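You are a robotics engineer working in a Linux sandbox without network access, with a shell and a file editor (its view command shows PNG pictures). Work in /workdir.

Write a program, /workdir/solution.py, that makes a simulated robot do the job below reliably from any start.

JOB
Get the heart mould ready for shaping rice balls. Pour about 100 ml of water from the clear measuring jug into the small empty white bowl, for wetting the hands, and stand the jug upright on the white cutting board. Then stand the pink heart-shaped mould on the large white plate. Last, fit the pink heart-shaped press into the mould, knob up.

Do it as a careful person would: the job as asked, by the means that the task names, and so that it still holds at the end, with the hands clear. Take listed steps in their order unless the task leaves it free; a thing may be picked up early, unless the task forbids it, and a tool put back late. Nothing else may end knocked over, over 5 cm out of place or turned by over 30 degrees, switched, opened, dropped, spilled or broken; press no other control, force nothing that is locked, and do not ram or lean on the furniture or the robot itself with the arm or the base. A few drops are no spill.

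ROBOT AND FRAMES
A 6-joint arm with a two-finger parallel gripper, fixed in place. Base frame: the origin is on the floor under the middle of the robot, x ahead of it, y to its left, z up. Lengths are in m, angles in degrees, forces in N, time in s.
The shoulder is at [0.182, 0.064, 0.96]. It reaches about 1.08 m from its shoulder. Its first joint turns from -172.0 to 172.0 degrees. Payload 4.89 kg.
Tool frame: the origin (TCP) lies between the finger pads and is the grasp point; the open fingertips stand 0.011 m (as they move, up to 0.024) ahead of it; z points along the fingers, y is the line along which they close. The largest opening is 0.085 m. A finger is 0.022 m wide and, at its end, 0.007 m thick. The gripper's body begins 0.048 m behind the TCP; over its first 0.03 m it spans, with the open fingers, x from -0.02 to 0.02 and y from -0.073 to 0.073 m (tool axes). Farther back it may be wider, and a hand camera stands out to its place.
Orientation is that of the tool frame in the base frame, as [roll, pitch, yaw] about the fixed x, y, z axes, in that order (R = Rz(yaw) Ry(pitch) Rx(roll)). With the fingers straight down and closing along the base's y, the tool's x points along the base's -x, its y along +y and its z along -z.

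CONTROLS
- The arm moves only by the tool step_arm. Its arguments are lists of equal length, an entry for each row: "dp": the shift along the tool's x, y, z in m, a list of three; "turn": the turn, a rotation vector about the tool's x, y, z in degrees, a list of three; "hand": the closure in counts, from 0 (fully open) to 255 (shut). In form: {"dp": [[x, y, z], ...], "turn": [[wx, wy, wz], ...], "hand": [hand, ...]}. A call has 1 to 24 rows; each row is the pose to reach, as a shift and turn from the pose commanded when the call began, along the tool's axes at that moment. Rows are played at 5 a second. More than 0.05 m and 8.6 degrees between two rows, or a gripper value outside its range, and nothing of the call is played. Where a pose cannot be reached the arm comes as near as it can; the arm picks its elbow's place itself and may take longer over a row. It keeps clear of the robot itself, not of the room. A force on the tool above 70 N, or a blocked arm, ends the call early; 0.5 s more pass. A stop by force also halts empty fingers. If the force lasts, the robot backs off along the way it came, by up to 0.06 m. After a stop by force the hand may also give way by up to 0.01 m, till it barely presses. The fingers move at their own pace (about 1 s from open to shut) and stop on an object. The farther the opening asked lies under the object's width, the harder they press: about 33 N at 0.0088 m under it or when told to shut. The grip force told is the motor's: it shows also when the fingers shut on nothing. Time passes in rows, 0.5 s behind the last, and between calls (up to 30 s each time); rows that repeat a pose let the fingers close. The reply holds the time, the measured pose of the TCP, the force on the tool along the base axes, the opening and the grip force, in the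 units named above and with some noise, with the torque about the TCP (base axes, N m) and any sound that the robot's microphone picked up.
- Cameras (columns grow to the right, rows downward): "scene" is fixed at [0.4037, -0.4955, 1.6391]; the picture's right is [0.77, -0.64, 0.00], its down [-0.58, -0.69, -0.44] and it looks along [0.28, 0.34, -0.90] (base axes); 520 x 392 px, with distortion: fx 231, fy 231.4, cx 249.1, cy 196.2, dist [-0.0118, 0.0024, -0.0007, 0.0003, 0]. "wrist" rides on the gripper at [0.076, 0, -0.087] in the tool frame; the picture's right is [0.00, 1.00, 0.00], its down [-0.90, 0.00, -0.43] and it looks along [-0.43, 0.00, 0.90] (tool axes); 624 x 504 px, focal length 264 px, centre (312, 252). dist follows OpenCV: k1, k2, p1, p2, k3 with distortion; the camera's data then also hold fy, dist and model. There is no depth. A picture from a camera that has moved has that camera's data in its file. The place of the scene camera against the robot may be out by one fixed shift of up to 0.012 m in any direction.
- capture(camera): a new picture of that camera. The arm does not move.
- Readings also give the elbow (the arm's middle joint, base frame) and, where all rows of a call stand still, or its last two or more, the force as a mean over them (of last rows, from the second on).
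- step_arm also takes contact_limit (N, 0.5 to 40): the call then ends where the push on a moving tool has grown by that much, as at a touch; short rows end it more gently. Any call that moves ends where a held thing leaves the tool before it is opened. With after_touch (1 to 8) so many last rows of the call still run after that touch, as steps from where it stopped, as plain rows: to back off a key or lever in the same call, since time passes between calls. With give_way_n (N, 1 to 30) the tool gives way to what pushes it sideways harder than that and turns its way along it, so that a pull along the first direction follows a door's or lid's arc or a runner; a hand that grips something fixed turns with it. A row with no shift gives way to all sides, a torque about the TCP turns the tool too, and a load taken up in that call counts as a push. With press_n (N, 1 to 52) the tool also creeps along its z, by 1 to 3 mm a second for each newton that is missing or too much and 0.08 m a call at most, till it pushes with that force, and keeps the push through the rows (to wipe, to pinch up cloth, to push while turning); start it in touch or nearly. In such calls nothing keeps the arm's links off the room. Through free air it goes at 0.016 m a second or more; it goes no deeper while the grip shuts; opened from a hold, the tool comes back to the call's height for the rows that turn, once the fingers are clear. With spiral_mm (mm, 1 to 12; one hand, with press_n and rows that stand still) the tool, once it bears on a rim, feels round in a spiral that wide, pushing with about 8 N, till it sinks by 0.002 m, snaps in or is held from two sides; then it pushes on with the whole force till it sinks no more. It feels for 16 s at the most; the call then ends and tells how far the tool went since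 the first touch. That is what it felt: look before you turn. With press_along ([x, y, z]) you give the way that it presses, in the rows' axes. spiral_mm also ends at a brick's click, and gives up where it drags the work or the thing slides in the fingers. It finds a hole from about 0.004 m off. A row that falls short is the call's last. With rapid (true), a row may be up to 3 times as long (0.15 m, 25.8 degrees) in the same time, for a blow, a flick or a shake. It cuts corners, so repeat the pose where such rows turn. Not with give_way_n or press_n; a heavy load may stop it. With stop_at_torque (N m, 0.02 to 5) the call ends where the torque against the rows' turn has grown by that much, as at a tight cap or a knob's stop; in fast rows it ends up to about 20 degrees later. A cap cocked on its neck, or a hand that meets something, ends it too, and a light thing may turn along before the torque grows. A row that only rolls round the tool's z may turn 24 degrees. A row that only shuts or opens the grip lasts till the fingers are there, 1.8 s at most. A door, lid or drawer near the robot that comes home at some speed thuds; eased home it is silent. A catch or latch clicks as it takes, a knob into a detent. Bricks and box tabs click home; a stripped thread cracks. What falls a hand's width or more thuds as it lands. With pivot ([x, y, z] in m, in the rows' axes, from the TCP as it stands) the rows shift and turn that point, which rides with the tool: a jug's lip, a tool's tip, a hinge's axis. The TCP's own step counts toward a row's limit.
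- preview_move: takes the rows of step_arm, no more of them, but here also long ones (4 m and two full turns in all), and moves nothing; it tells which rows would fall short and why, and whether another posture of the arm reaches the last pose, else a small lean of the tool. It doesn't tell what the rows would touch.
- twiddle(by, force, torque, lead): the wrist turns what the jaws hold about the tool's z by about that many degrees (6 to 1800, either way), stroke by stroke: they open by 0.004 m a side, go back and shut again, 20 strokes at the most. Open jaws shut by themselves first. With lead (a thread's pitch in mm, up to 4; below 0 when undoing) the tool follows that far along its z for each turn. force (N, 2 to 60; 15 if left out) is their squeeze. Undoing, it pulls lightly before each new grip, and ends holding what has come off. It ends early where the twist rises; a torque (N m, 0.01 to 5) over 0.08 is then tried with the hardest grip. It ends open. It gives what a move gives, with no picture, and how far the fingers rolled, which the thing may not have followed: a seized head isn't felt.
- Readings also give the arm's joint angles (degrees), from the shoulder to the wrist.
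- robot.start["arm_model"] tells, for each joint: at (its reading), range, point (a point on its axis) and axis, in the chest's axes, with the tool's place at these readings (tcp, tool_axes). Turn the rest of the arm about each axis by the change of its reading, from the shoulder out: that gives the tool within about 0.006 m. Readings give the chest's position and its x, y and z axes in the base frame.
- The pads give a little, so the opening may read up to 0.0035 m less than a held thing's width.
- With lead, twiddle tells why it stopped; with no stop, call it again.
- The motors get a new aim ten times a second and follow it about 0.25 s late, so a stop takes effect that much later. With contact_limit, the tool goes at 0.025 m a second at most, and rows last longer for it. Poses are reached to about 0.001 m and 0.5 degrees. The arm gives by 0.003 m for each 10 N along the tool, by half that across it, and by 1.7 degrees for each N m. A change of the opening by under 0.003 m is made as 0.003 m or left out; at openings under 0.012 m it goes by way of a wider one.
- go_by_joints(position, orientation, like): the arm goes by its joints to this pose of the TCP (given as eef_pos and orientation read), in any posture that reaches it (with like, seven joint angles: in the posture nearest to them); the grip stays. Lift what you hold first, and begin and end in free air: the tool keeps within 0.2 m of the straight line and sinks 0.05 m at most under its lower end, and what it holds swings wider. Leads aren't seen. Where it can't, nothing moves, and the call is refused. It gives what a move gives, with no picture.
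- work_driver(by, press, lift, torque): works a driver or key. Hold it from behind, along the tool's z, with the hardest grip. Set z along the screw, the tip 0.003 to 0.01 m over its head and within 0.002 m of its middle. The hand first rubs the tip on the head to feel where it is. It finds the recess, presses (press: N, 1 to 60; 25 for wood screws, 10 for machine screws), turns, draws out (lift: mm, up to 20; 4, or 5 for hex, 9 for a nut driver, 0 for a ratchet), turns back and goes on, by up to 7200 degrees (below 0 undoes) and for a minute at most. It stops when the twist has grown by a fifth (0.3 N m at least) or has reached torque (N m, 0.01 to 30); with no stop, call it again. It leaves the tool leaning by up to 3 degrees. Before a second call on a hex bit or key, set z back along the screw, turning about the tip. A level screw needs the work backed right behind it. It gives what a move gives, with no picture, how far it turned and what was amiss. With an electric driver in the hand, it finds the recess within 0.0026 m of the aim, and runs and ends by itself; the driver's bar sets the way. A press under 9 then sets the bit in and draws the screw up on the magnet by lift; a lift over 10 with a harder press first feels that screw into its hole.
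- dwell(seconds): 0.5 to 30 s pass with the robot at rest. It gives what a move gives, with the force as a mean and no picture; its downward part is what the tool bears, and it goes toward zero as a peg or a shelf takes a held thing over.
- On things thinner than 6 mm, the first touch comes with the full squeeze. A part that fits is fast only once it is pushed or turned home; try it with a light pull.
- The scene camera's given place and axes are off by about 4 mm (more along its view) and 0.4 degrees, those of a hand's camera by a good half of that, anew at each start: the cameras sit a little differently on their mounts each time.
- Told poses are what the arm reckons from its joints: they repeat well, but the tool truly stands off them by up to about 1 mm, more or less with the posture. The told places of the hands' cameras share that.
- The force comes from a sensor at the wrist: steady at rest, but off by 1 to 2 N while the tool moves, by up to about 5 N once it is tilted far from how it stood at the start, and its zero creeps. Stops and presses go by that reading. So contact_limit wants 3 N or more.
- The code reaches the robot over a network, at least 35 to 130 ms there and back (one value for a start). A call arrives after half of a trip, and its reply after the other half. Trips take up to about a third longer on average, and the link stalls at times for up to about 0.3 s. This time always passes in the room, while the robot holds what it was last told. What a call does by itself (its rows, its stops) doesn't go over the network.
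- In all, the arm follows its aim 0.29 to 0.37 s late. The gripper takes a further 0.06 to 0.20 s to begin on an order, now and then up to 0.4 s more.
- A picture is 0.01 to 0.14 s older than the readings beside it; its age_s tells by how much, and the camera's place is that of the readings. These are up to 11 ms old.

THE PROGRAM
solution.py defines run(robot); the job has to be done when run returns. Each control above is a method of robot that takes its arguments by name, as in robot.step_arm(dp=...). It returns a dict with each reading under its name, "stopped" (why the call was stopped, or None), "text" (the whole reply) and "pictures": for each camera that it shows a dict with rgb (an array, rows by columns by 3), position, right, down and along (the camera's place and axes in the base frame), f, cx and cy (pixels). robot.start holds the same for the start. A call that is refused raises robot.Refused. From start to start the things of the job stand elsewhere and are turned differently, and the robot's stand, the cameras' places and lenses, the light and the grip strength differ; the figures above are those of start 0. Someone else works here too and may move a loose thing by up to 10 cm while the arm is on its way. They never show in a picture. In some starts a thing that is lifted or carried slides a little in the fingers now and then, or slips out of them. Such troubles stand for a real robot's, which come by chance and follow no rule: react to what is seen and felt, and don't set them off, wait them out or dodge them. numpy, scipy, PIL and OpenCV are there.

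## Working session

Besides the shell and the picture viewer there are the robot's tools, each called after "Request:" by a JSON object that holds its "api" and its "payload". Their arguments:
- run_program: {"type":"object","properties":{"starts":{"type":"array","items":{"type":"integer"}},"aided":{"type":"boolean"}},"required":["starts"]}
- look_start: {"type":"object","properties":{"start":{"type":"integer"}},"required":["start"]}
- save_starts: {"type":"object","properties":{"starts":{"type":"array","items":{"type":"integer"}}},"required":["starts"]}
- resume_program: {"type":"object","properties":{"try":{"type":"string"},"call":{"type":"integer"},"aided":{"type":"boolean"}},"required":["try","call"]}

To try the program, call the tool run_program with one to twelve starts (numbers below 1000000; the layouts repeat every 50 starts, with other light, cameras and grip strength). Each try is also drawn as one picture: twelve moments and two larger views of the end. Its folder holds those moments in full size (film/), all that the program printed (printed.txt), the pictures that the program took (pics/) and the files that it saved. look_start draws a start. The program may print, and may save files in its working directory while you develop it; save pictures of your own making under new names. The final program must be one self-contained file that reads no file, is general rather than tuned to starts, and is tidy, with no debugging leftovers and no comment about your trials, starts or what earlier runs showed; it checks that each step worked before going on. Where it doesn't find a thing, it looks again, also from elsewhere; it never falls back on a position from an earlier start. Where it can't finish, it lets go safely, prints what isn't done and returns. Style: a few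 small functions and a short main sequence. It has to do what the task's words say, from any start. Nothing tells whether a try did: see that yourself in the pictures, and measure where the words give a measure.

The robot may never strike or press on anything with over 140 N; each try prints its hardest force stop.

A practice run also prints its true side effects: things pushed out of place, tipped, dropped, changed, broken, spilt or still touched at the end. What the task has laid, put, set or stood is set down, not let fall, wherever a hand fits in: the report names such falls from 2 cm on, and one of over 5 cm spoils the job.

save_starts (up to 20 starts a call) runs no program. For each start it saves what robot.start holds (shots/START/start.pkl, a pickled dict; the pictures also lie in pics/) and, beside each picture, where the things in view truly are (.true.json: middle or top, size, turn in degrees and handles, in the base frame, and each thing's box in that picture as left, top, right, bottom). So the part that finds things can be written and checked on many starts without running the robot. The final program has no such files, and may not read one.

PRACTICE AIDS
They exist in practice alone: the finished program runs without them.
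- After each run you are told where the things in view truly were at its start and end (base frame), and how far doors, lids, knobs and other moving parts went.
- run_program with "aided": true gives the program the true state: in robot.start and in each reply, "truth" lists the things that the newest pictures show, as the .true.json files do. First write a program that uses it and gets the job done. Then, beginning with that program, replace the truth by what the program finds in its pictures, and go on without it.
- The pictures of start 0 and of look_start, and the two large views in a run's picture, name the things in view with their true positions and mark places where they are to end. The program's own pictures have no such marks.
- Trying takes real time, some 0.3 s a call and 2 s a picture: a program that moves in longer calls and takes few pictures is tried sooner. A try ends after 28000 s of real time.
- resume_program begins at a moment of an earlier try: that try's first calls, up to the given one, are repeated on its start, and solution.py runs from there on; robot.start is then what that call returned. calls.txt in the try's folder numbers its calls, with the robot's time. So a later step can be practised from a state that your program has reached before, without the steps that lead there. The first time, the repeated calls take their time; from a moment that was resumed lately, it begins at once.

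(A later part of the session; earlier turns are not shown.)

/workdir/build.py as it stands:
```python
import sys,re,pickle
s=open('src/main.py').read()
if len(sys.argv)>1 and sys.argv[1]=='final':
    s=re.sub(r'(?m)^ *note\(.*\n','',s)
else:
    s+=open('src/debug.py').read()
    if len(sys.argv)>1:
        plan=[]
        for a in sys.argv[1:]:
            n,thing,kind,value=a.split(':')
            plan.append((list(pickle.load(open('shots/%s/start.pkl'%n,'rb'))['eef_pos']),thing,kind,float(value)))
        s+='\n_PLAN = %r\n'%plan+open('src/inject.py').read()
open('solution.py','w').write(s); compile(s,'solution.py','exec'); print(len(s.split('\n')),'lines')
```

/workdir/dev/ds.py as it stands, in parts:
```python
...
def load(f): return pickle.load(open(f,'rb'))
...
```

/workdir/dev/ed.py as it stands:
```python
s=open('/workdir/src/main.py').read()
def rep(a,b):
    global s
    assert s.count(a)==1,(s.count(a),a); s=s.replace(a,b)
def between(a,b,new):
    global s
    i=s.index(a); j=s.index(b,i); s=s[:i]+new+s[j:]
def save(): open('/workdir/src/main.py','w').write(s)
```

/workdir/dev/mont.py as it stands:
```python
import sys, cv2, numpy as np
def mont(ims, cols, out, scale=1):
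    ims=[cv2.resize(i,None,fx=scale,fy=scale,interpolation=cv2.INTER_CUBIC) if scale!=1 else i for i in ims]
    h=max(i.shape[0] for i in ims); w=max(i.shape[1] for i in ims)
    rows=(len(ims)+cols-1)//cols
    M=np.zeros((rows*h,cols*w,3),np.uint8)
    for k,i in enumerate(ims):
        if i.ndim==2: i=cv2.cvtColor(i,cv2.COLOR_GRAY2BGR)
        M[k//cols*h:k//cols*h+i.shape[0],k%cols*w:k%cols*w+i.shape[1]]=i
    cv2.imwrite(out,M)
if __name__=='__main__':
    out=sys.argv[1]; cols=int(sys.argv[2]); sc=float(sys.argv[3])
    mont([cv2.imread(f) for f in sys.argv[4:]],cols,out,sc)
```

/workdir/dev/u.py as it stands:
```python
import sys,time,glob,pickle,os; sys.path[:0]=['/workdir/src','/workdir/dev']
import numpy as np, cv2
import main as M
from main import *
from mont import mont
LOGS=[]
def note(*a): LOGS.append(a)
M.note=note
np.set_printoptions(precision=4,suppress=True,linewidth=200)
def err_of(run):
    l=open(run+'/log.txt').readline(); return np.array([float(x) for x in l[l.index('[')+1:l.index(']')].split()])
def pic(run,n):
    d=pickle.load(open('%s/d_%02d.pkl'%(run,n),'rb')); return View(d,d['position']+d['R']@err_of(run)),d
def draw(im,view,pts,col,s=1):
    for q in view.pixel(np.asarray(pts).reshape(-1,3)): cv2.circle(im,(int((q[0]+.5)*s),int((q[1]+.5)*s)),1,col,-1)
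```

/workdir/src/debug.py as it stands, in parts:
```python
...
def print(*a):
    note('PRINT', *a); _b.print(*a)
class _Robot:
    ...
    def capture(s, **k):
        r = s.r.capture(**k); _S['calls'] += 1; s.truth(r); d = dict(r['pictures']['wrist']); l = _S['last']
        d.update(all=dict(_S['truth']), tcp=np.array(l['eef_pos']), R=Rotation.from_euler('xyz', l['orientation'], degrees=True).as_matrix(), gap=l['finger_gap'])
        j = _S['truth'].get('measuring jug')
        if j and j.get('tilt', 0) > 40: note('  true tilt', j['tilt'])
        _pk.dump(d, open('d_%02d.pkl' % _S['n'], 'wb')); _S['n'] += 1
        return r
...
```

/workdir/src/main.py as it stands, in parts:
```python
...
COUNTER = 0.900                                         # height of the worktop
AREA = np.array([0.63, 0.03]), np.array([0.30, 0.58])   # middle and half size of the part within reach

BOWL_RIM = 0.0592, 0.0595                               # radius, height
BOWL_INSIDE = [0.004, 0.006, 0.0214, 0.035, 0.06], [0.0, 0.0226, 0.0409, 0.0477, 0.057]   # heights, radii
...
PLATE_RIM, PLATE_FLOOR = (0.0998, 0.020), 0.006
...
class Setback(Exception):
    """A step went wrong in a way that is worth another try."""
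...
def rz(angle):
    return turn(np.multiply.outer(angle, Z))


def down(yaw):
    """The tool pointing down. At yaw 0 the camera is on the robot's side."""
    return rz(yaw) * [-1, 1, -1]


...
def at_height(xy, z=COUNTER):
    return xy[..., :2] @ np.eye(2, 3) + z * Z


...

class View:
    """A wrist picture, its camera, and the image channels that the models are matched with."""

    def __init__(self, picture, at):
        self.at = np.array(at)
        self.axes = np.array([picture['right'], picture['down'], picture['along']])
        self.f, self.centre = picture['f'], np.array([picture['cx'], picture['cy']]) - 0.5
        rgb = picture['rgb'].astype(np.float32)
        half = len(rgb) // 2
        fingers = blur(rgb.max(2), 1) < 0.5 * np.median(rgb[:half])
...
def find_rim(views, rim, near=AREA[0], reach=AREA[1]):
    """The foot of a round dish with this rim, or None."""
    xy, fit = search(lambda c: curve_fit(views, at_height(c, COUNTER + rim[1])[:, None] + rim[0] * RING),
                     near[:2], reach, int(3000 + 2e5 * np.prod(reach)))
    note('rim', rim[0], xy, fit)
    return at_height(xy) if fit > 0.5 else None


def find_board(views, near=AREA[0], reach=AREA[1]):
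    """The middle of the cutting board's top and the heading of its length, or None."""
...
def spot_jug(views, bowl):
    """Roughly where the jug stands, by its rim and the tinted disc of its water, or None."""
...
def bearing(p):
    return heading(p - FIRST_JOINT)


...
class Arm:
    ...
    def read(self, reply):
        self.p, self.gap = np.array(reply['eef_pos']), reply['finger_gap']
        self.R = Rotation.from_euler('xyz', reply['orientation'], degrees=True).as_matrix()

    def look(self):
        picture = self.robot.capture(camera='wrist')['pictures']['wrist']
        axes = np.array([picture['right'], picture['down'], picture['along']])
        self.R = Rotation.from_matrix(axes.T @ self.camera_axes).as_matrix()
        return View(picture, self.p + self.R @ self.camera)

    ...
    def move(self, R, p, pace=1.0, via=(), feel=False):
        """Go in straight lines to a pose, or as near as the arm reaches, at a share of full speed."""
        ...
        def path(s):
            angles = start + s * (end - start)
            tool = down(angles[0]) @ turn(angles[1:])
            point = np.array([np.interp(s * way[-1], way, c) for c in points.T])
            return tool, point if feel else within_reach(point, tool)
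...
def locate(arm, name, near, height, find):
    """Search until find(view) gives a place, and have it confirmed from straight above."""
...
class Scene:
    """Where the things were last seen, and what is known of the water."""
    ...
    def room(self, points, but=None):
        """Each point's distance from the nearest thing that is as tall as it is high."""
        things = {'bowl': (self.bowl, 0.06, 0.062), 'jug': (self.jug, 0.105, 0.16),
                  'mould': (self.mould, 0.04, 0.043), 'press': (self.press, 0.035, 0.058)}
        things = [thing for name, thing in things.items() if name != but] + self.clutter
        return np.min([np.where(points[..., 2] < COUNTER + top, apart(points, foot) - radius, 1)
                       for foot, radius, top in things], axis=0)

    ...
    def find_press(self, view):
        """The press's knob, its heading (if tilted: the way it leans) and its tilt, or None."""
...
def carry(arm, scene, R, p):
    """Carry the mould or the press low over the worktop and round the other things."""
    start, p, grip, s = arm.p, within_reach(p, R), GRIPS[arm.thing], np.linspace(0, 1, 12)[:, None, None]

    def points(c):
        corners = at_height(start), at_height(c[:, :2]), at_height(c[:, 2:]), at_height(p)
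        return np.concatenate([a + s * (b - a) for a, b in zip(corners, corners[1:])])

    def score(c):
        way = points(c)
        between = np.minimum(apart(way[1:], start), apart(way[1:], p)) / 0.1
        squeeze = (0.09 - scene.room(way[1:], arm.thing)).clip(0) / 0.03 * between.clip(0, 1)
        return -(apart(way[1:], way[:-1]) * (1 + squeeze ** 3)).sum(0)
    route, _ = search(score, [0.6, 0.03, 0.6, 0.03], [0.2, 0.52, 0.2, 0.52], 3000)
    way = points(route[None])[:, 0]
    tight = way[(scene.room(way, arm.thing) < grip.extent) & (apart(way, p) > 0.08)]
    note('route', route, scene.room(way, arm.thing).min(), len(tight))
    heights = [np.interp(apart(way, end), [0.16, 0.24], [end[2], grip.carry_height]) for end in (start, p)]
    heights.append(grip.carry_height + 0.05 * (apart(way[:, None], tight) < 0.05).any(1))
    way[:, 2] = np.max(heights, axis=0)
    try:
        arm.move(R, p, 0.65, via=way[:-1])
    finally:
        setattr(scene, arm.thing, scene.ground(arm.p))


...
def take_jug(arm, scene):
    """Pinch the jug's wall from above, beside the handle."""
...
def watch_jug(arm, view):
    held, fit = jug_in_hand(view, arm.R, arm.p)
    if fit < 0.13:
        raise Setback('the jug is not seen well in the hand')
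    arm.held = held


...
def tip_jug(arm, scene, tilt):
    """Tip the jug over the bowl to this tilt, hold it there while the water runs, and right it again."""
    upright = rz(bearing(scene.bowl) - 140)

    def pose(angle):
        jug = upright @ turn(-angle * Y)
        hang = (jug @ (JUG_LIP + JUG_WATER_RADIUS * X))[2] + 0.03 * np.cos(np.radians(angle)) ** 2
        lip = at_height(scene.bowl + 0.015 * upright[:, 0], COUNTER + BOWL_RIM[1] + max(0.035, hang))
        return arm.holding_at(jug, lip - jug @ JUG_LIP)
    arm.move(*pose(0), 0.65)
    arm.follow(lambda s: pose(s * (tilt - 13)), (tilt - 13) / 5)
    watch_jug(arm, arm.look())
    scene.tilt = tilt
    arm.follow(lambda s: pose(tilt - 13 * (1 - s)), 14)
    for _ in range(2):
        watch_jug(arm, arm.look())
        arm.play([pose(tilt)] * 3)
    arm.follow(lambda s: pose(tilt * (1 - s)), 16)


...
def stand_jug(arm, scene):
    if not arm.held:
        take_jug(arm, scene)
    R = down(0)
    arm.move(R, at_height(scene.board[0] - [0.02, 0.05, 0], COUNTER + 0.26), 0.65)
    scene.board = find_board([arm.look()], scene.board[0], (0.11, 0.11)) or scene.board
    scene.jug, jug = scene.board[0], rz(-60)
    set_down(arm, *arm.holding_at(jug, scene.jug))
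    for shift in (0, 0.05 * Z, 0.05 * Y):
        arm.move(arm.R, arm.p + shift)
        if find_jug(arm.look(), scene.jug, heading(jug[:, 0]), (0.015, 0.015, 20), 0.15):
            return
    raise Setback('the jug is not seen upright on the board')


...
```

View /workdir/view/a.png

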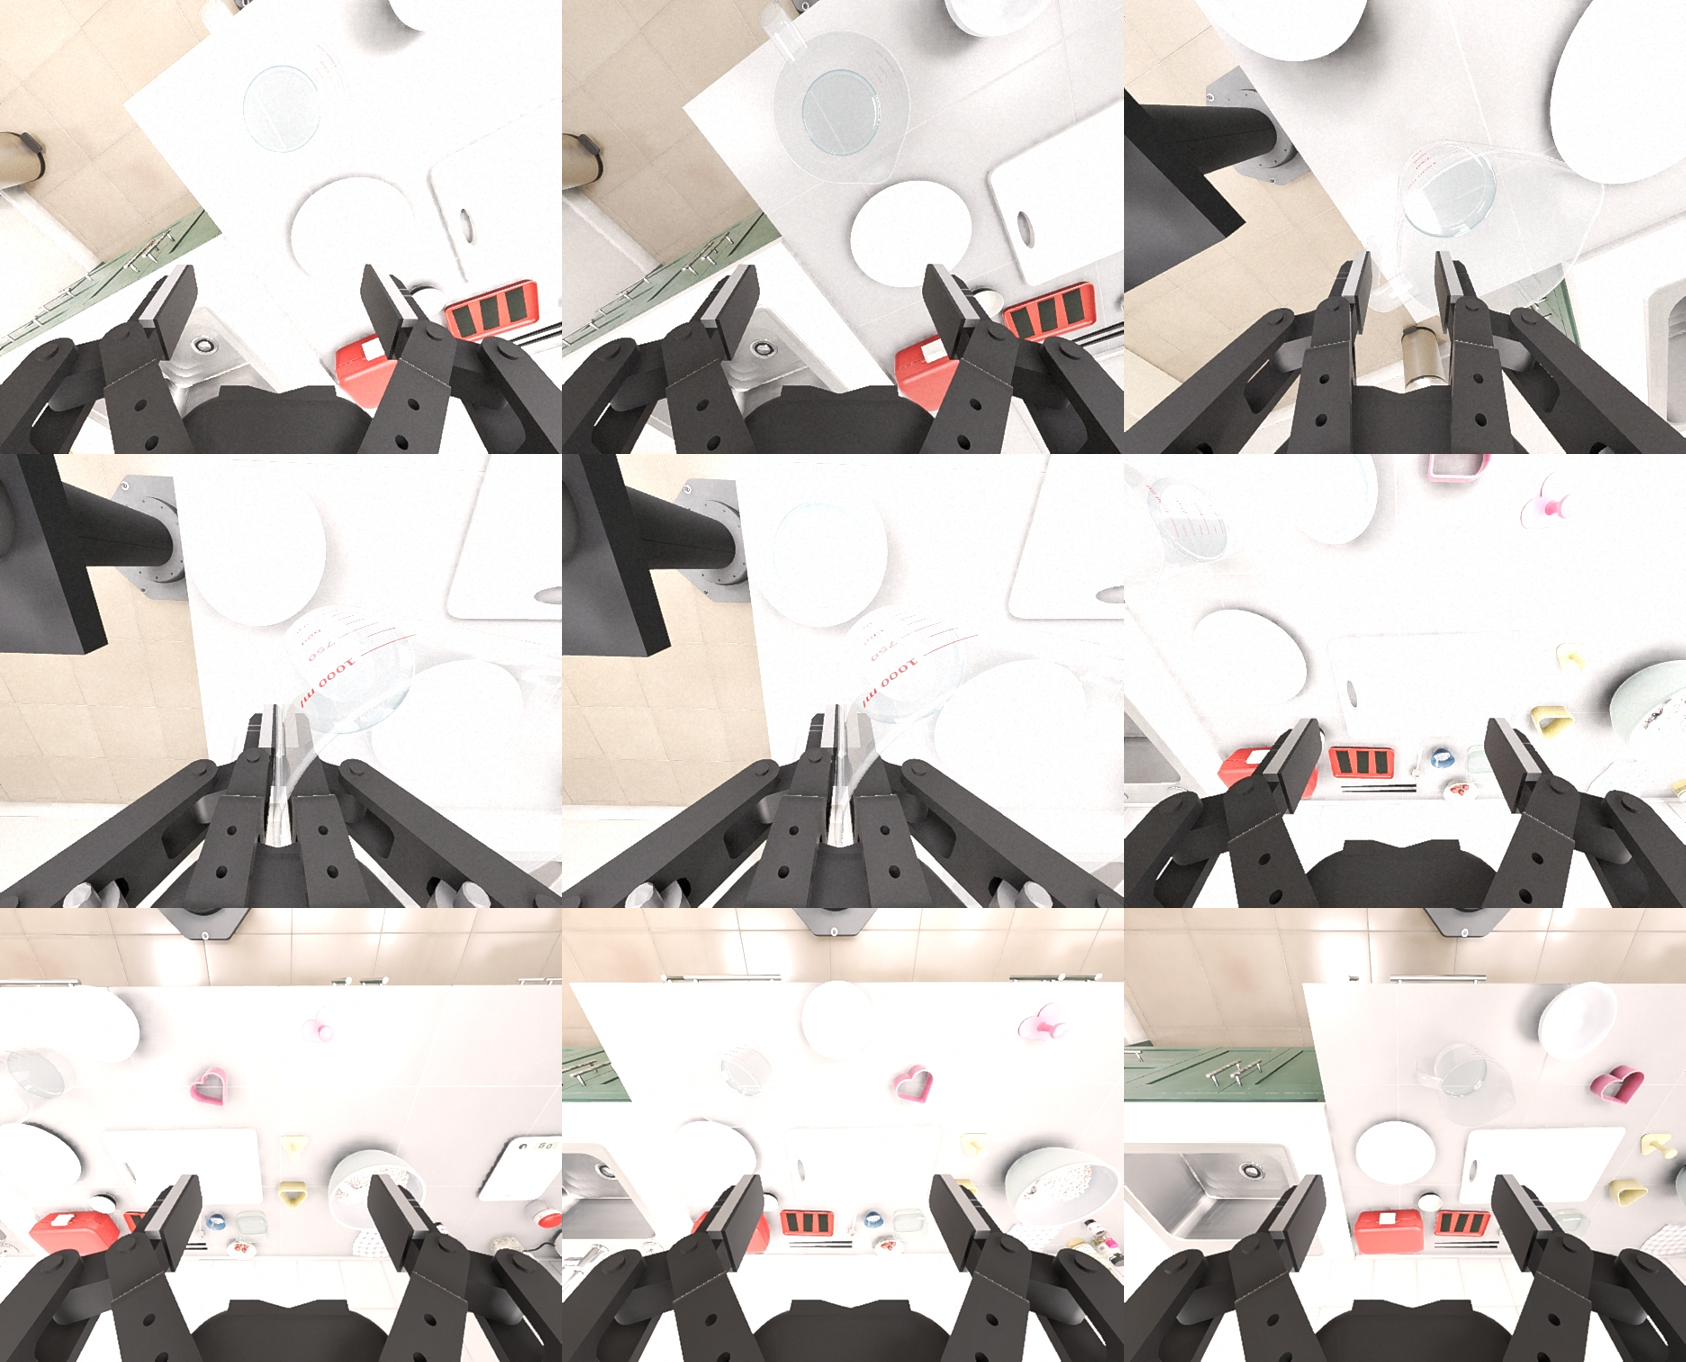

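```bash
cd /workdir && python - <<'E'
import sys; sys.path.insert(0,'dev')
from u import *
import json
r='runs/029_start112'
for n in range(0,60):
    d=pickle.load(open('%s/d_%02d.pkl'%(r,n),'rb'))
    a=d['rgb'].astype(float)
    print(n, d['tcp'].round(2), 'mean %.0f med %.0f sat %.2f palm %.1f'%(a.mean(),np.median(a),(a.min(2)>251).mean(),a[470:500,290:335].mean()), {k:v for k,v in d.items() if k not in('rgb','position','right','down','along','f','cx','cy','all','tcp','R','gap')})
E
cat runs/029_start112/pics/003_wrist.json
```

```text
0 [0.47 0.33 1.32] mean 211 med 253 sat 0.50 palm 74.0 {'age_s': 0.031}
1 [0.47 0.03 1.32] mean 205 med 252 sat 0.46 palm 62.4 {'age_s': 0.013}
2 [ 0.47 -0.27  1.32] mean 195 med 238 sat 0.35 palm 59.4 {'age_s': 0.032}
3 [0.6  0.33 1.24] mean 212 med 254 sat 0.59 palm 75.8 {'age_s': 0.045}
4 [0.6  0.03 1.24] mean 211 med 253 sat 0.58 palm 69.0 {'age_s': 0.02}
5 [ 0.6  -0.27  1.24] mean 201 med 251 sat 0.44 palm 61.2 {'age_s': 0.03}
6 [0.53 0.33 1.28] mean 211 med 253 sat 0.57 palm 73.2 {'age_s': 0.014}
7 [0.53 0.03 1.28] mean 206 med 252 sat 0.46 palm 61.4 {'age_s': 0.043}
8 [ 0.53 -0.27  1.28] mean 197 med 246 sat 0.39 palm 60.0 {'age_s': 0.029}
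9 [0.47 0.33 1.32] mean 211 med 253 sat 0.52 palm 74.7 {'age_s': 0.039}
10 [0.47 0.03 1.32] mean 198 med 240 sat 0.28 palm 56.9 {'age_s': 0.038}
11 [ 0.47 -0.27  1.32] mean 197 med 242 sat 0.37 palm 61.9 {'age_s': 0.037}
12 [ 0.58 -0.3   1.18] mean 205 med 251 sat 0.41 palm 75.7 {'age_s': 0.036}
13 [ 0.58 -0.31  1.28] mean 207 med 252 sat 0.43 palm 81.0 {'age_s': 0.026}
14 [ 0.43 -0.25  1.18] mean 201 med 239 sat 0.32 palm 73.9 {'age_s': 0.041}
15 [0.47 0.33 1.32] mean 205 med 249 sat 0.38 palm 67.2 {'age_s': 0.012}
16 [0.47 0.03 1.32] mean 204 med 251 sat 0.44 palm 60.8 {'age_s': 0.017}
17 [ 0.57 -0.3   1.18] mean 204 med 249 sat 0.39 palm 74.8 {'age_s': 0.023}
18 [ 0.47 -0.27  1.32] mean 191 med 227 sat 0.25 palm 57.5 {'age_s': 0.034}
19 [ 0.57 -0.3   1.18] mean 186 med 216 sat 0.15 palm 63.3 {'age_s': 0.025}
20 [ 0.46 -0.24  1.08] mean 187 med 227 sat 0.16 palm 74.2 {'age_s': 0.022}
21 [ 0.46 -0.24  1.  ] mean 188 med 230 sat 0.10 palm 73.6 {'age_s': 0.014}
22 [ 0.5  -0.14  1.1 ] mean 196 med 244 sat 0.36 palm 82.4 {'age_s': 0.037}
23 [ 0.36 -0.09  1.11] mean 195 med 245 sat 0.34 palm 54.0 {'age_s': 0.017}
24 [ 0.38 -0.08  1.09] mean 188 med 227 sat 0.13 palm 47.0 {'age_s': 0.026}
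25 [ 0.38 -0.08  1.09] mean 194 med 240 sat 0.31 palm 50.7 {'age_s': 0.034}
26 [ 0.5  -0.14  1.1 ] mean 194 med 240 sat 0.32 palm 81.2 {'age_s': 0.022}
27 [ 0.5  -0.14  1.1 ] mean 199 med 251 sat 0.42 palm 86.8 {'age_s': 0.022}
28 [ 0.5  -0.14  1.1 ] mean 186 med 226 sat 0.17 palm 75.7 {'age_s': 0.043}
29 [ 0.36 -0.09  1.11] mean 191 med 236 sat 0.22 palm 51.0 {'age_s': 0.016}
30 [ 0.38 -0.08  1.09] mean 187 med 226 sat 0.12 palm 45.5 {'age_s': 0.025}
31 [ 0.38 -0.08  1.09] mean 189 med 230 sat 0.18 palm 46.3 {'age_s': 0.032}
32 [ 0.5  -0.14  1.1 ] mean 196 med 247 sat 0.38 palm 83.5 {'age_s': 0.038}
33 [ 0.5  -0.14  1.1 ] mean 190 med 232 sat 0.21 palm 78.0 {'age_s': 0.038}
34 [ 0.5  -0.14  1.1 ] mean 204 med 253 sat 0.46 palm 93.9 {'age_s': 0.042}
35 [ 0.36 -0.61  1.16] mean 174 med 202 sat 0.11 palm 41.3 {'age_s': 0.04}
36 [ 0.58 -0.31  1.18] mean 201 med 243 sat 0.35 palm 72.2 {'age_s': 0.018}
37 [ 0.58 -0.31  1.28] mean 194 med 228 sat 0.24 palm 69.9 {'age_s': 0.031}
38 [ 0.57 -0.3   1.18] mean 204 med 249 sat 0.39 palm 74.2 {'age_s': 0.045}
39 [0.47 0.33 1.32] mean 210 med 253 sat 0.50 palm 72.6 {'age_s': 0.044}
40 [0.37 0.45 1.18] mean 207 med 250 sat 0.36 palm 54.7 {'age_s': 0.02}
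41 [0.47 0.03 1.32] mean 204 med 252 sat 0.44 palm 61.3 {'age_s': 0.04}
42 [ 0.47 -0.27  1.32] mean 200 med 249 sat 0.40 palm 62.4 {'age_s': 0.022}
43 [0.6  0.33 1.24] mean 214 med 254 sat 0.62 palm 80.2 {'age_s': 0.037}
44 [0.6  0.03 1.24] mean 209 med 253 sat 0.51 palm 65.3 {'age_s': 0.036}
45 [0.49 0.1  1.18] mean 210 med 253 sat 0.53 palm 66.2 {'age_s': 0.023}
46 [ 0.6  -0.27  1.24] mean 199 med 249 sat 0.40 palm 58.1 {'age_s': 0.015}
47 [ 0.58 -0.31  1.18] mean 202 med 246 sat 0.37 palm 72.7 {'age_s': 0.012}
48 [ 0.58 -0.31  1.28] mean 198 med 234 sat 0.29 palm 72.0 {'age_s': 0.036}
49 [0.47 0.33 1.32] mean 205 med 248 sat 0.37 palm 66.9 {'age_s': 0.024}
50 [0.47 0.03 1.32] mean 200 med 244 sat 0.34 palm 58.0 {'age_s': 0.026}
51 [ 0.57 -0.31  1.18] mean 204 med 249 sat 0.39 palm 74.6 {'age_s': 0.032}
52 [ 0.47 -0.27  1.32] mean 194 med 233 sat 0.32 palm 58.4 {'age_s': 0.039}
53 [0.6  0.33 1.24] mean 212 med 254 sat 0.59 palm 75.9 {'age_s': 0.041}
54 [0.6  0.03 1.24] mean 209 med 253 sat 0.52 palm 65.3 {'age_s': 0.032}
55 [0.5  0.1  1.18] mean 208 med 253 sat 0.47 palm 63.3 {'age_s': 0.019}
56 [ 0.6  -0.27  1.24] mean 200 med 250 sat 0.43 palm 60.0 {'age_s': 0.044}
57 [ 0.58 -0.31  1.18] mean 201 med 242 sat 0.34 palm 71.8 {'age_s': 0.021}
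58 [ 0.58 -0.31  1.28] mean 197 med 233 sat 0.28 palm 72.1 {'age_s': 0.037}
59 [0.47 0.33 1.32] mean 206 med 251 sat 0.41 palm 68.0 {'age_s': 0.042}
{"position": [0.3824, 0.33, 1.3961], "right": [-0.0033, 1.0, 0.0003], "down": [0.833, 0.0026, 0.5532], "along": [0.5532, 0.0021, -0.833], "f": 264.2, "cx": 312.0, "cy": 252.0, "age_s": 0.031}
```

```bash
cd /workdir && export OMP_NUM_THREADS=1 && python - <<'E'
import sys; sys.path.insert(0,'dev')
from u import *
r='runs/029_start112'
for ns in ((0,1,2),(3,4,5),(49,10,18),(15,50,52)):
    LOGS.clear()
    V=[pic(r,n)[0] for n in ns]
    b=find_rim(V,BOWL_RIM); p=find_rim(V,PLATE_RIM); bd=find_board(V); find_board(V,np.array([0.815,0.08]),(0.02,0.02))
    s=Scene(); s.plate=np.array([0.7314,-0.2584,0.9]); s.board=(np.array([0.815,0.08,0.911]),90)
    spot_jug(V,np.array([0.4744,-0.0585,.9]))
    print(ns,LOGS)
    print([s.find_press(v) for v in V])
mont([pic(r,n)[1]['rgb'][...,::-1] for n in (49,10,18)],3,'view/a.png',0.9)
E
```

```text
(0, 1, 2) [('rim', 0.0592, array([ 0.8714, -0.1824]), np.float64(0.4246910353011884)), ('rim', 0.0998, array([ 0.7316, -0.2586]), np.float64(0.5444947912607792)), ('board', array([ 0.3478, -0.4053, 31.1378]), np.float64(0.4253324452922421)), ('board', array([ 0.8423,  0.0793, 89.4937]), np.float64(0.34089877735700536)), ('spot', array([ 0.5109, -0.2646]), np.float64(0.3381122927203414))]
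[(array([0.501 , 0.2592, 0.9125]), np.float64(54.32148724089038), 105), (array([0.4984, 0.2403, 0.9125]), np.float64(56.57395451181296), 105), None]
(3, 4, 5) [('rim', 0.0592, array([0.4121, 0.089 ]), np.float64(0.49338341719398665)), ('rim', 0.0998, array([ 0.7312, -0.2586]), np.float64(0.5906922172065285)), ('board', array([  0.3798,  -0.5593, 180.9578]), np.float64(0.7636045147358755)), ('board', array([ 0.8227,  0.0687, 19.6715]), np.float64(0.24003567321601024)), ('spot', array([ 0.5102, -0.2645]), np.float64(0.44637643193103127))]
[None, (array([0.4956, 0.25  , 0.9125]), np.float64(76.98215989740538), 105), None]
(49, 10, 18) [('rim', 0.0592, array([ 0.4744, -0.0585]), np.float64(0.6355993103456633)), ('rim', 0.0998, array([ 0.7323, -0.2602]), np.float64(0.8436381546586271)), ('board', array([ 0.8145,  0.0798, 91.3738]), np.float64(0.9003913709116064)), ('board', array([ 0.8145,  0.0798, 91.373 ]), np.float64(0.9003643926177399)), ('spot', array([ 0.5111, -0.2651]), np.float64(0.4433139895754864))]
[(array([0.4952, 0.2405, 0.947 ]), np.float64(145.07290351469192), 0), (array([0.5001, 0.2404, 0.9125]), np.float64(57.79058979341278), 105), None]
(15, 50, 52) [('rim', 0.0592, array([ 0.4742, -0.0587]), np.float64(0.5924119423186526)), ('rim', 0.0998, array([ 0.732 , -0.2591]), np.float64(0.7351688598765718)), ('board', array([ 0.3349, -0.4111, 26.6122]), np.float64(0.48175099796907134)), ('board', array([ 0.8144,  0.0823, 92.4169]), np.float64(0.7548122254635993)), ('spot', array([ 0.5084, -0.265 ]), np.float64(0.37013032431748005))]
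[(array([0.4957, 0.2404, 0.947 ]), np.float64(143.86720999581615), 0), (array([0.4995, 0.2406, 0.9125]), np.float64(56.780712517234406), 105), None]
```

View /workdir/view/a.png

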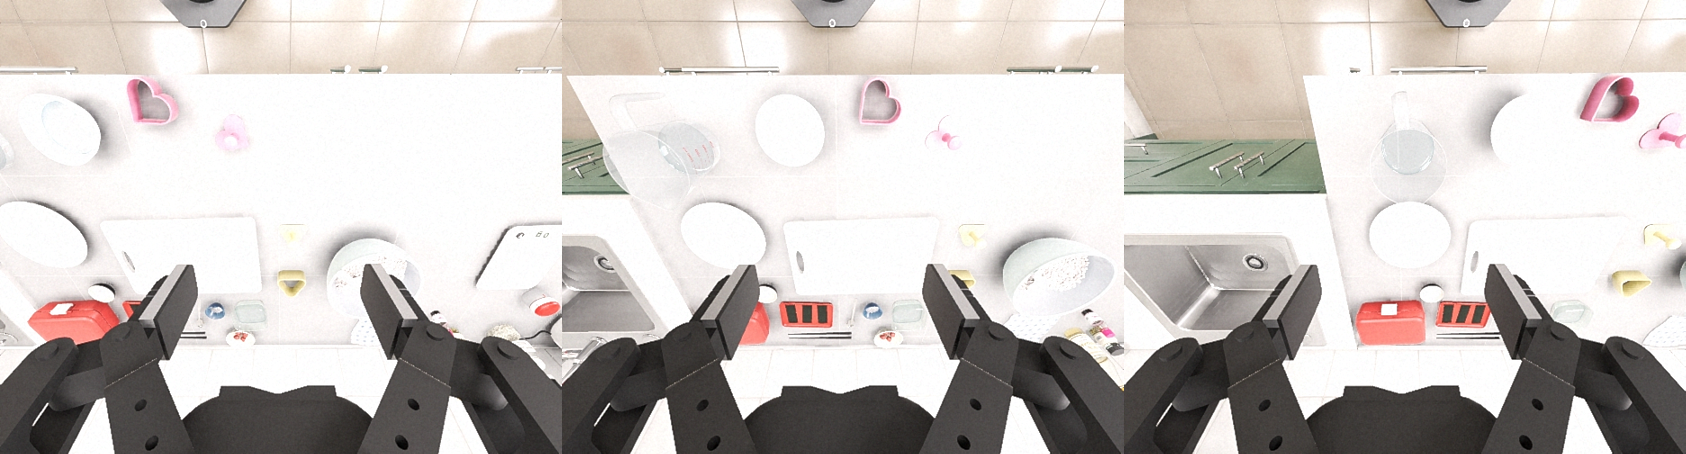

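```bash
cd /workdir && export OMP_NUM_THREADS=1 && python - <<'E'
import sys; sys.path.insert(0,'dev')
from u import *
for r in sorted(glob.glob('runs/02[569]_*')):
    s=[(pickle.load(open(f,'rb'))['rgb'][:252].min(2)>251).mean() for f in sorted(glob.glob(r+'/d_*.pkl'))]
    s=np.array(s); print(r[5:],len(s),(s>0.2).sum(),(s>0.35).sum(),end=' | ')
E
echo; grep -v "jug held" runs/029_start116/log.txt | cut -c1-170 | sed -n 18,60p; ls runs/029_start116/film; cat runs/029_start116/printed.txt | head
```

```text
025_start65 32 0 0 | 025_start66 32 0 0 | 025_start67 32 1 0 | 025_start68 38 0 0 | 025_start69 48 0 0 | 025_start70 38 0 0 | 025_start71 39 0 0 | 025_start72 44 0 0 | 025_start73 37 23 12 | 025_start74 38 1 0 | 025_start75 35 0 0 | 025_start76 37 0 0 | 026_start100 42 0 0 | 026_start101 43 0 0 | 026_start102 34 0 0 | 026_start103 33 8 4 | 026_start104 32 0 0 | 026_start105 32 2 1 | 026_start106 32 0 0 | 026_start107 32 3 3 | 026_start108 32 0 0 | 026_start77 37 0 0 | 026_start78 37 1 0 | 026_start79 35 0 0 | 029_start101 37 0 0 | 029_start102 36 0 0 | 029_start103 32 6 4 | 029_start109 32 3 0 | 029_start110 32 0 0 | 029_start111 35 0 0 | 029_start112 93 82 68 | 029_start113 38 1 0 | 029_start114 32 0 0 | 029_start115 32 0 0 | 029_start116 86 1 0 | 029_start76 39 0 0 | 
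  34.2 c15 p5 level [ 0.465  -0.2515  0.0328  0.0504] 0.425
  44.8 c18 p6 rim 0.059 [0.5492 0.0765] 0.970
  46.1 c20 p7 rim 0.059 [0.5483 0.0768] 0.948
  46.1 c20 p7 POURED 0 tilt 0 water 208.726
  46.1 c20 p7 PRINT pour_water: the jug has slid too far in the fingers
  59.4 c25 p7   stopped stopped in row 14: the force on the tool changed b [0.4138, -0.2269, 1.0461] [0.4, -1.0, -2.7] 0.003
  59.4 c25 p7 set down [0.0001 0.0003 0.0007]
  62.7 c27 p7 STEP pour_water
  66.0 c29 p8 spot [ 0.4641 -0.2537] 0.770
  66.0 c29 p8 jug [  0.4633  -0.2534 186.6743] 0.674
  71.7 c32 p9 jug [   0.4639   -0.2526 -172.5921] 0.572
  75.6 c34 p10 jug [   0.464    -0.2532 -173.8018] 0.202
  78.2 c35 p10 gap 0.004
  84.0 c38 p11 rim 0.059 [0.5482 0.076 ] 0.973
  84.0 c38 p11 POURED 0 tilt 0 water 208.726
 103.0 c49 p15 rim 0.059 [0.549  0.0762] 0.971
 103.0 c51 p17 bowl water [0.5488 0.0763 0.0202] 0.914
 103.0 c51 p17 POURED 44.830 tilt 66.049 water 211.556
 122.8 c62 p21 rim 0.059 [0.5491 0.0763] 0.967
 122.8 c64 p23 bowl water [0.5489 0.0765 0.03  ] 0.795
 122.8 c64 p23 POURED 100.883 tilt 71.073 water 210.439
 122.8 c64 p23 STEP stand_jug
 127.4 c66 p24 board [ 0.8173  0.1295 91.6865] 0.973
 132.6 c68 p24   stopped stopped in row 12: the force on the tool changed b [0.8129, 0.0746, 1.0312] [0.9, 0.7, -2.6] 0.003
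 132.6 c68 p24 set down [-0.0002  0.0004  0.0087]
 137.2 c72 p25 jug [  0.8191   0.1303 -63.7076] 0.401
 137.2 c72 p25 STEP stand_mould
 140.0 c74 p26 best [0.4825 0.2289 0.9   ] 4.711 1.000
 144.1 c77 p27 in place 0.981
 147.0 c79 p28 in place 0.999
 149.3 c80 p28 gap 0.003
 151.1 c81 p28 route [ 0.406   0.1239  0.4178 -0.0027] 0.073 0
 153.4 c82 p28   stopped stopped in row 8: the held thing left the tool; th [0.413, 0.048, 0.9753] [-0.2, 0.1, -0.2] 0.000
 153.4 c82 p28   ! heard: thud
 153.4 c82 p28 PRINT stand_mould: what was held slipped
 158.4 c85 p28 STEP stand_mould
 162.0 c88 p29 best None 0 0
 163.7 c90 p30 best None 0 0
 166.2 c92 p31 best [0.4323 0.4346 0.9   ] 34.952 0.460
 169.3 c94 p32 best [0.4417 0.4595 0.9   ] 126.137 0.560
 172.2 c96 p33 best [ 0.3956 -0.1833  0.9   ] -104.069 0.178
 176.5 c98 p34 best [0.4388 0.4594 0.9   ] 131.187 0.667
 179.3 c100 p35 best None 0 0
00_0s.png
01_24s.png
02_51s.png
03_72s.png
04_90s.png
05_116s.png
06_137s.png
07_177s.png
08_208s.png
09_246s.png
10_305s.png
11_349s.png
pour_water: the jug has slid too far in the fingers
stand_mould: what was held slipped
stand_mould: the mould is not to be seen
stand_mould: the mould is not to be seen
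stand_mould: the mould is not to be seen
stand_mould: the mould is not to be seen
stand_mould: the mould is not to be seen
stand_mould: the mould is not to be seen
stand_mould: the mould is not to be seen
Not done: the mould on the plate, the press in the mould
```

```bash
cd /workdir && cp src/main.py /tmp/main_029.py && python - <<'E'
import sys; sys.path.insert(0,'dev')
from ed import *
rep('''AREA = np.array([0.63, 0.03]), np.array([0.30, 0.58])   # middle and half size of the part within reach
''','''AREA = np.array([0.63, 0.03]), np.array([0.30, 0.58])   # middle and half size of the part within reach
FRONT = 0.40                                            # the worktop's front edge may be this far ahead
''')
rep('''    def look(self):
        picture = self.robot.capture(camera='wrist')['pictures']['wrist']
''','''    def look(self, shots=12):
        """A view. The camera's exposure wavers, so where it washes out, the darkest of several shots is kept."""
        pictures = []
        while len(pictures) < shots and min(map(washed_out, pictures), default=1) > 0.2:
            pictures.append(self.robot.capture(camera='wrist')['pictures']['wrist'])
        picture = min(pictures, key=lambda picture: picture['rgb'].mean())
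''')
rep('''class View:
''','''def washed_out(picture):
    """The share of pure white in the half of the picture that the fingers leave free."""
    return (picture['rgb'][:len(picture['rgb']) // 2].min(2) > 251).mean()


class View:
''')
rep('''    watch_jug(arm, arm.look())
    scene.tilt = tilt''','''    watch_jug(arm, arm.look(1))
    scene.tilt = tilt''')
rep('''        watch_jug(arm, arm.look())
        arm.play''','''        watch_jug(arm, arm.look(1))
        arm.play''')
rep('''    """Carry the mould or the press low over the worktop and round the other things."""''','''    """Carry the mould or the press low over the worktop, away from its edge and round the other things."""''')
rep('''        squeeze = (0.09 - scene.room(way[1:], arm.thing)).clip(0) / 0.03 * between.clip(0, 1)
''','''        room = np.minimum(scene.room(way[1:], arm.thing), way[1:, :, 0] - FRONT)
        squeeze = (0.09 - room).clip(0) / 0.03 * between.clip(0, 1)
''')
rep('''    if not arm.held:
        take_jug(arm, scene)
    R = down(0)
    arm.move(R, at_height(scene.board[0] - [0.02, 0.05, 0], COUNTER + 0.26), 0.65)
    scene.board = find_board([arm.look()], scene.board[0], (0.11, 0.11)) or scene.board
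    scene.jug, jug = scene.board[0], rz(-60)
''','''    if not arm.held:
        scene.board, _ = locate(arm, 'board', scene.board[0], 0.37, lambda view: find_board([view]))
        take_jug(arm, scene)
    for offset in ([-0.02, -0.05, 0.25], [-0.08, -0.05, 0.3], [-0.05, 0.03, 0.25]):
        arm.move(down(0), scene.board[0] + offset, 0.65)
        board = find_board([arm.look()], scene.board[0], (0.11, 0.11))
        if board:
            break
    else:
        raise Setback('the board is not to be seen')
    scene.board, scene.jug, jug = board, board[0], rz(-60)
''')
save()
E
grep -h "board \[" runs/02[4569]_*/log.txt | awk '{print $NF}' | sort -n | head -20 | tr '\n' ' '; python build.py; cat src/inject.py | head -70
```

```text
0.529 0.632 0.655 0.675 0.681 0.708 0.763 0.830 0.871 0.879 0.883 0.895 0.896 0.897 0.901 0.906 0.910 0.911 0.917 0.923 1065 lines


# ---- development only: open the fingers on purpose to practise the recovery
_ARM = []
_Arm0 = Arm
class Arm(_Arm0):
    def __init__(s, robot): _Arm0.__init__(s, robot); _ARM.append(s)
_step0 = _Robot.step_arm
_I = dict(done=0)
def _step(s, **k):
    arm = _ARM[0] if _ARM else None
    plan = min(_PLAN, key=lambda q: np.linalg.norm(np.array(q[0]) - s.start['eef_pos']))
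    _, thing, kind, value = plan
    if arm and arm.held and arm.thing == thing and not _I['done']:
        P = arm.p + np.array(k['dp']) @ arm.R.T
        if kind.startswith('tip'):
            hit = P[:, 1] < value
            if not hit.any(): return _step0(s, **k)
            _I['done'] = 1; n = int(hit.argmax()) + 1; note('INJECT', kind, P[n - 1])
            _step0(s, dp=k['dp'][:n], turn=k['turn'][:n], hand=[255] * n)
            ax = np.array([1., 0, 0]) * (1 if kind == 'tip+' else -1); T = [(ax * 7.2 * i).tolist() for i in range(1, 9)]
            _step0(s, dp=[[0, 0, 0]] * 14, turn=T + [T[-1]] * 6, hand=[255] * 9 + [60] * 5)
            return _step0(s, dp=[[0, 0, 0]] * 8, turn=(-np.array(T)).tolist(), hand=[255] * 8)
        if kind == 'rim':
            if 'contact_limit' not in k: return _step0(s, **k)
            _I['done'] = 1; note('INJECT', kind); off = np.array([np.cos(value), np.sin(value), 0]) * 0.011
            _step0(s, dp=[(off + [0, 0, 0.004 * i]).tolist() for i in range(4)], turn=[[0, 0, 0]] * 4, hand=[255] * 4)
            _step0(s, dp=[[0, 0, 0]] * 5 + [[0, 0, -0.04]] * 2, turn=[[0, 0, 0]] * 7, hand=[20] * 7)
            return _step0(s, dp=[[0, 0, 0]] * 3, turn=[[0, 0, 0]] * 3, hand=[255] * 3)
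        hit = {'y': P[:, 1] < value, 'z': (P[:, 2] < value) & (P[:, 1] < -0.15), 'up': P[:, 2] > value,
               'look': np.full(len(P), abs(np.array(k['dp'])[-1, 2]) > 0.005 and arm.p[1] < -0.12 and np.linalg.norm(k['dp'][-1]) < 0.15)}[kind]
        if hit.any():
            _I['done'] = 1; n = min(int(hit.argmax()), 20)
            idx = np.minimum(np.arange(n + 3), len(P) - 1 if kind in 'y up' else n)
            note('INJECT', kind, P[n])
            wide = round(255 * (1 - (arm.gap + 0.016) / OPEN))
            _step0(s, dp=[k['dp'][i] for i in idx], turn=[k['turn'][i] for i in idx], hand=[255] * n + [wide] * 3)
            r = _step0(s, dp=[[0, 0, 0]] * 2, turn=[[0, 0, 0]] * 2, hand=[255] * 2)
            return r
    return _step0(s, **k)
_Robot.step_arm = _step
```

```bash
cd /workdir && export OMP_NUM_THREADS=1 && python - <<'E'
import sys; sys.path.insert(0,'dev')
from u import *
import re,json
# replay the mould routes of earlier runs with the new cost
class A:
    thing='mould'
    def move(s,R,p,pace,via): s.via=via
for r in sorted(glob.glob('runs/02[569]_*')):
    L=open(r+'/log.txt').read()
    f=lambda s:np.array([float(x) for x in s.split()])
    try:
        pre,post=L.split('STEP stand_mould',1)
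        bowl=f(re.findall(r'rim 0.059 \[(.*?)\]',pre)[-1]); plate=f(re.findall(r'rim 0.100 \[(.*?)\]',pre)[-1]); board=f(re.findall(r'board \[(.*?)\]',pre)[-1])
        mould=f(re.findall(r'best \[(.*?)\]',post)[0]); old=re.findall(r'route (.*)',post)[0]
        press=f(re.findall(r'best \[(.*?)\]',pre)[-1])
    except Exception as e: continue
    s=Scene(); s.bowl=at_height(bowl); s.plate=at_height(plate); s.board=(at_height(board,.911),board[2]); s.jug=s.board[0]; s.mould=mould; s.press=press
    a=A(); a.p=at_height(mould,.975); LOGS.clear(); carry(a,s,down(bearing(s.plate)),at_height(s.plate,.985))
    print(r[5:],'mould',mould[:2].round(2),'bowl',bowl.round(2),'old',old,'| new',LOGS[0][1].round(2),round(LOGS[0][2],3),LOGS[0][3],'minx %.2f'%a.via[:,0].min())
E
```

```text
025_start65 mould [0.5  0.25] bowl [0.49 0.08] old [0.6139 0.1642 0.6297 0.0321] 0.073 0 | new [0.62 0.16 0.63 0.03] 0.075 0 minx 0.50
025_start66 mould [0.48 0.23] bowl [0.55 0.06] old [ 0.4     0.0969  0.4203 -0.0329] 0.078 0 | new [0.63 0.17 0.66 0.1 ] 0.059 10 minx 0.48
025_start67 mould [0.61 0.14] bowl [ 0.51 -0.01] old [ 0.638   0.0614  0.7789 -0.2461] 0.086 0 | new [ 0.65  0.05  0.8  -0.26] 0.084 0 minx 0.61
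025_start68 mould [0.51 0.11] bowl [ 0.51 -0.04] old [0.5992 0.0612 0.6282 0.0323] 0.068 7 | new [0.6  0.07 0.62 0.04] 0.078 0 minx 0.51
025_start69 mould [0.48 0.31] bowl [0.56 0.05] old [0.6742 0.142  0.6866 0.1039] 0.075 0 | new [0.67 0.15 0.68 0.11] 0.074 0 minx 0.48
025_start70 mould [0.43 0.1 ] bowl [0.57 0.02] old [ 0.4413 -0.0375  0.4829 -0.0933] 0.080 0 | new [ 0.47 -0.07  0.5  -0.1 ] 0.059 7 minx 0.43
025_start71 mould [0.58 0.3 ] bowl [ 0.49 -0.02] old [0.5908 0.1744 0.6013 0.0976] 0.084 0 | new [0.6  0.12 0.61 0.08] 0.084 0 minx 0.58
025_start72 mould [0.55 0.19] bowl [0.49 0.02] old [0.6078 0.0958 0.6207 0.0647] 0.083 0 | new [ 0.62  0.08  0.75 -0.32] 0.083 0 minx 0.55
025_start73 mould [0.58 0.18] bowl [0.45 0.02] old [0.6233 0.0585 0.634  0.0213] 0.086 0 | new [ 0.63  0.02  0.73 -0.21] 0.086 0 minx 0.58
025_start74 mould [0.67 0.22] bowl [0.54 0.02] old [0.678  0.1241 0.6797 0.093 ] 0.080 0 | new [ 0.68  0.09  0.75 -0.17] 0.084 0 minx 0.67
025_start75 mould [0.51 0.16] bowl [ 0.51 -0.09] old [ 0.6037  0.0202  0.6376 -0.0232] 0.082 0 | new [ 0.61  0.02  0.64 -0.02] 0.084 0 minx 0.51
025_start76 mould [0.47 0.19] bowl [0.42 0.01] old [0.5808 0.0438 0.5951 0.0034] 0.084 0 | new [ 0.54  0.1   0.8  -0.36] 0.084 0 minx 0.47
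026_start100 mould [0.59 0.06] bowl [ 0.47 -0.21] old [ 0.6646 -0.1713  0.6877 -0.2638] 0.068 1 | new [ 0.63 -0.07  0.66 -0.15] 0.084 0 minx 0.59
026_start101 mould [0.57 0.07] bowl [ 0.58 -0.08] old [ 0.4423 -0.0183  0.4543 -0.1756] 0.066 5 | new [ 0.65  0.03  0.68 -0.04] 0.044 19 minx 0.57
026_start102 mould [0.43 0.11] bowl [ 0.49 -0.14] old [ 0.5906 -0.0378  0.6184 -0.0836] 0.062 1 | new [ 0.59 -0.03  0.62 -0.08] 0.081 0 minx 0.43
026_start103 mould [0.48 0.16] bowl [ 0.46 -0.06] old [ 0.5814  0.028   0.6    -0.0121] 0.081 0 | new [0.58 0.04 0.59 0.01] 0.078 0 minx 0.48
026_start104 mould [0.4  0.26] bowl [ 0.48 -0.05] old [0.4837 0.1285 0.598  0.0277] 0.070 2 | new [ 0.45  0.21  0.71 -0.14] 0.064 3 minx 0.40
026_start105 mould [0.49 0.21] bowl [ 0.4  -0.03] old [ 0.566  -0.0683  0.5703 -0.0844] 0.094 0 | new [ 0.57 -0.06  0.59 -0.12] 0.095 0 minx 0.49
026_start106 mould [0.39 0.34] bowl [ 0.4  -0.05] old [ 0.5289  0.0453  0.6002 -0.1139] 0.101 0 | new [ 0.46  0.31  0.69 -0.28] 0.096 0 minx 0.39
026_start107 mould [ 0.6  -0.02] bowl [ 0.49 -0.16] old [ 0.6121 -0.0977  0.6218 -0.1194] 0.083 0 | new [ 0.66 -0.18  0.68 -0.25] 0.096 0 minx 0.60
026_start108 mould [0.45 0.31] bowl [ 0.56 -0.05] old [ 0.4186 -0.0697  0.4531 -0.1489] 0.080 0 | new [ 0.63  0.08  0.69 -0.04] 0.059 10 minx 0.45
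026_start77 mould [0.39 0.1 ] bowl [ 0.52 -0.12] old [ 0.5845  0.0082  0.644  -0.0864] 0.058 12 | new [ 0.58  0.02  0.64 -0.07] 0.058 11 minx 0.39
026_start78 mould [0.48 0.14] bowl [0.62 0.  ] old [ 0.474  -0.0317  0.5006 -0.0865] 0.081 0 | new [ 0.48 -0.04  0.5  -0.09] 0.076 0 minx 0.48
026_start79 mould [0.46 0.15] bowl [ 0.48 -0.03] old [ 0.5882  0.0465  0.6168 -0.0508] 0.069 4 | new [ 0.58  0.07  0.62 -0.05] 0.069 2 minx 0.46
029_start101 mould [0.58 0.07] bowl [ 0.58 -0.08] old [ 0.4417 -0.0163  0.4526 -0.1741] 0.066 5 | new [ 0.65  0.03  0.68 -0.04] 0.045 19 minx 0.58
029_start102 mould [0.43 0.11] bowl [ 0.48 -0.14] old [ 0.5926 -0.0412  0.6174 -0.0823] 0.061 1 | new [ 0.59 -0.04  0.62 -0.08] 0.082 0 minx 0.43
029_start103 mould [0.48 0.16] bowl [ 0.47 -0.06] old [ 0.582   0.0294  0.5993 -0.0043] 0.083 0 | new [0.58 0.03 0.6  0.01] 0.078 0 minx 0.48
029_start109 mould [0.52 0.1 ] bowl [ 0.48 -0.06] old [ 0.5986  0.018   0.7599 -0.2471] 0.076 0 | new [0.59 0.03 0.6  0.02] 0.082 0 minx 0.52
029_start110 mould [0.41 0.42] bowl [0.48 0.06] old [0.4299 0.2668 0.5828 0.1601] 0.067 2 | new [0.48 0.24 0.58 0.16] 0.051 9 minx 0.41
029_start111 mould [0.44 0.32] bowl [0.5  0.06] old [0.6104 0.1595 0.6527 0.0356] 0.078 0 | new [0.62 0.14 0.65 0.04] 0.079 0 minx 0.44
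029_start113 mould [0.57 0.13] bowl [ 0.52 -0.  ] old [0.6311 0.0814 0.6414 0.0448] 0.071 0 | new [0.63 0.07 0.64 0.04] 0.069 4 minx 0.57
029_start114 mould [0.43 0.03] bowl [0.43 0.15] old [ 0.4206  0.03    0.6784 -0.2033] 0.055 13 | new [ 0.46  0.01  0.69 -0.21] 0.064 4 minx 0.43
029_start115 mould [0.5  0.25] bowl [0.49 0.08] old [0.6144 0.1655 0.6307 0.0329] 0.072 0 | new [0.62 0.16 0.63 0.03] 0.075 0 minx 0.50
029_start116 mould [0.48 0.23] bowl [0.55 0.08] old [ 0.406   0.1239  0.4178 -0.0027] 0.073 0 | new [0.64 0.2  0.66 0.12] 0.054 11 minx 0.48
029_start76 mould [0.47 0.2 ] bowl [0.42 0.01] old [ 0.5486  0.0823  0.5932 -0.0053] 0.085 0 | new [ 0.55  0.09  0.6  -0.01] 0.085 0 minx 0.47
```

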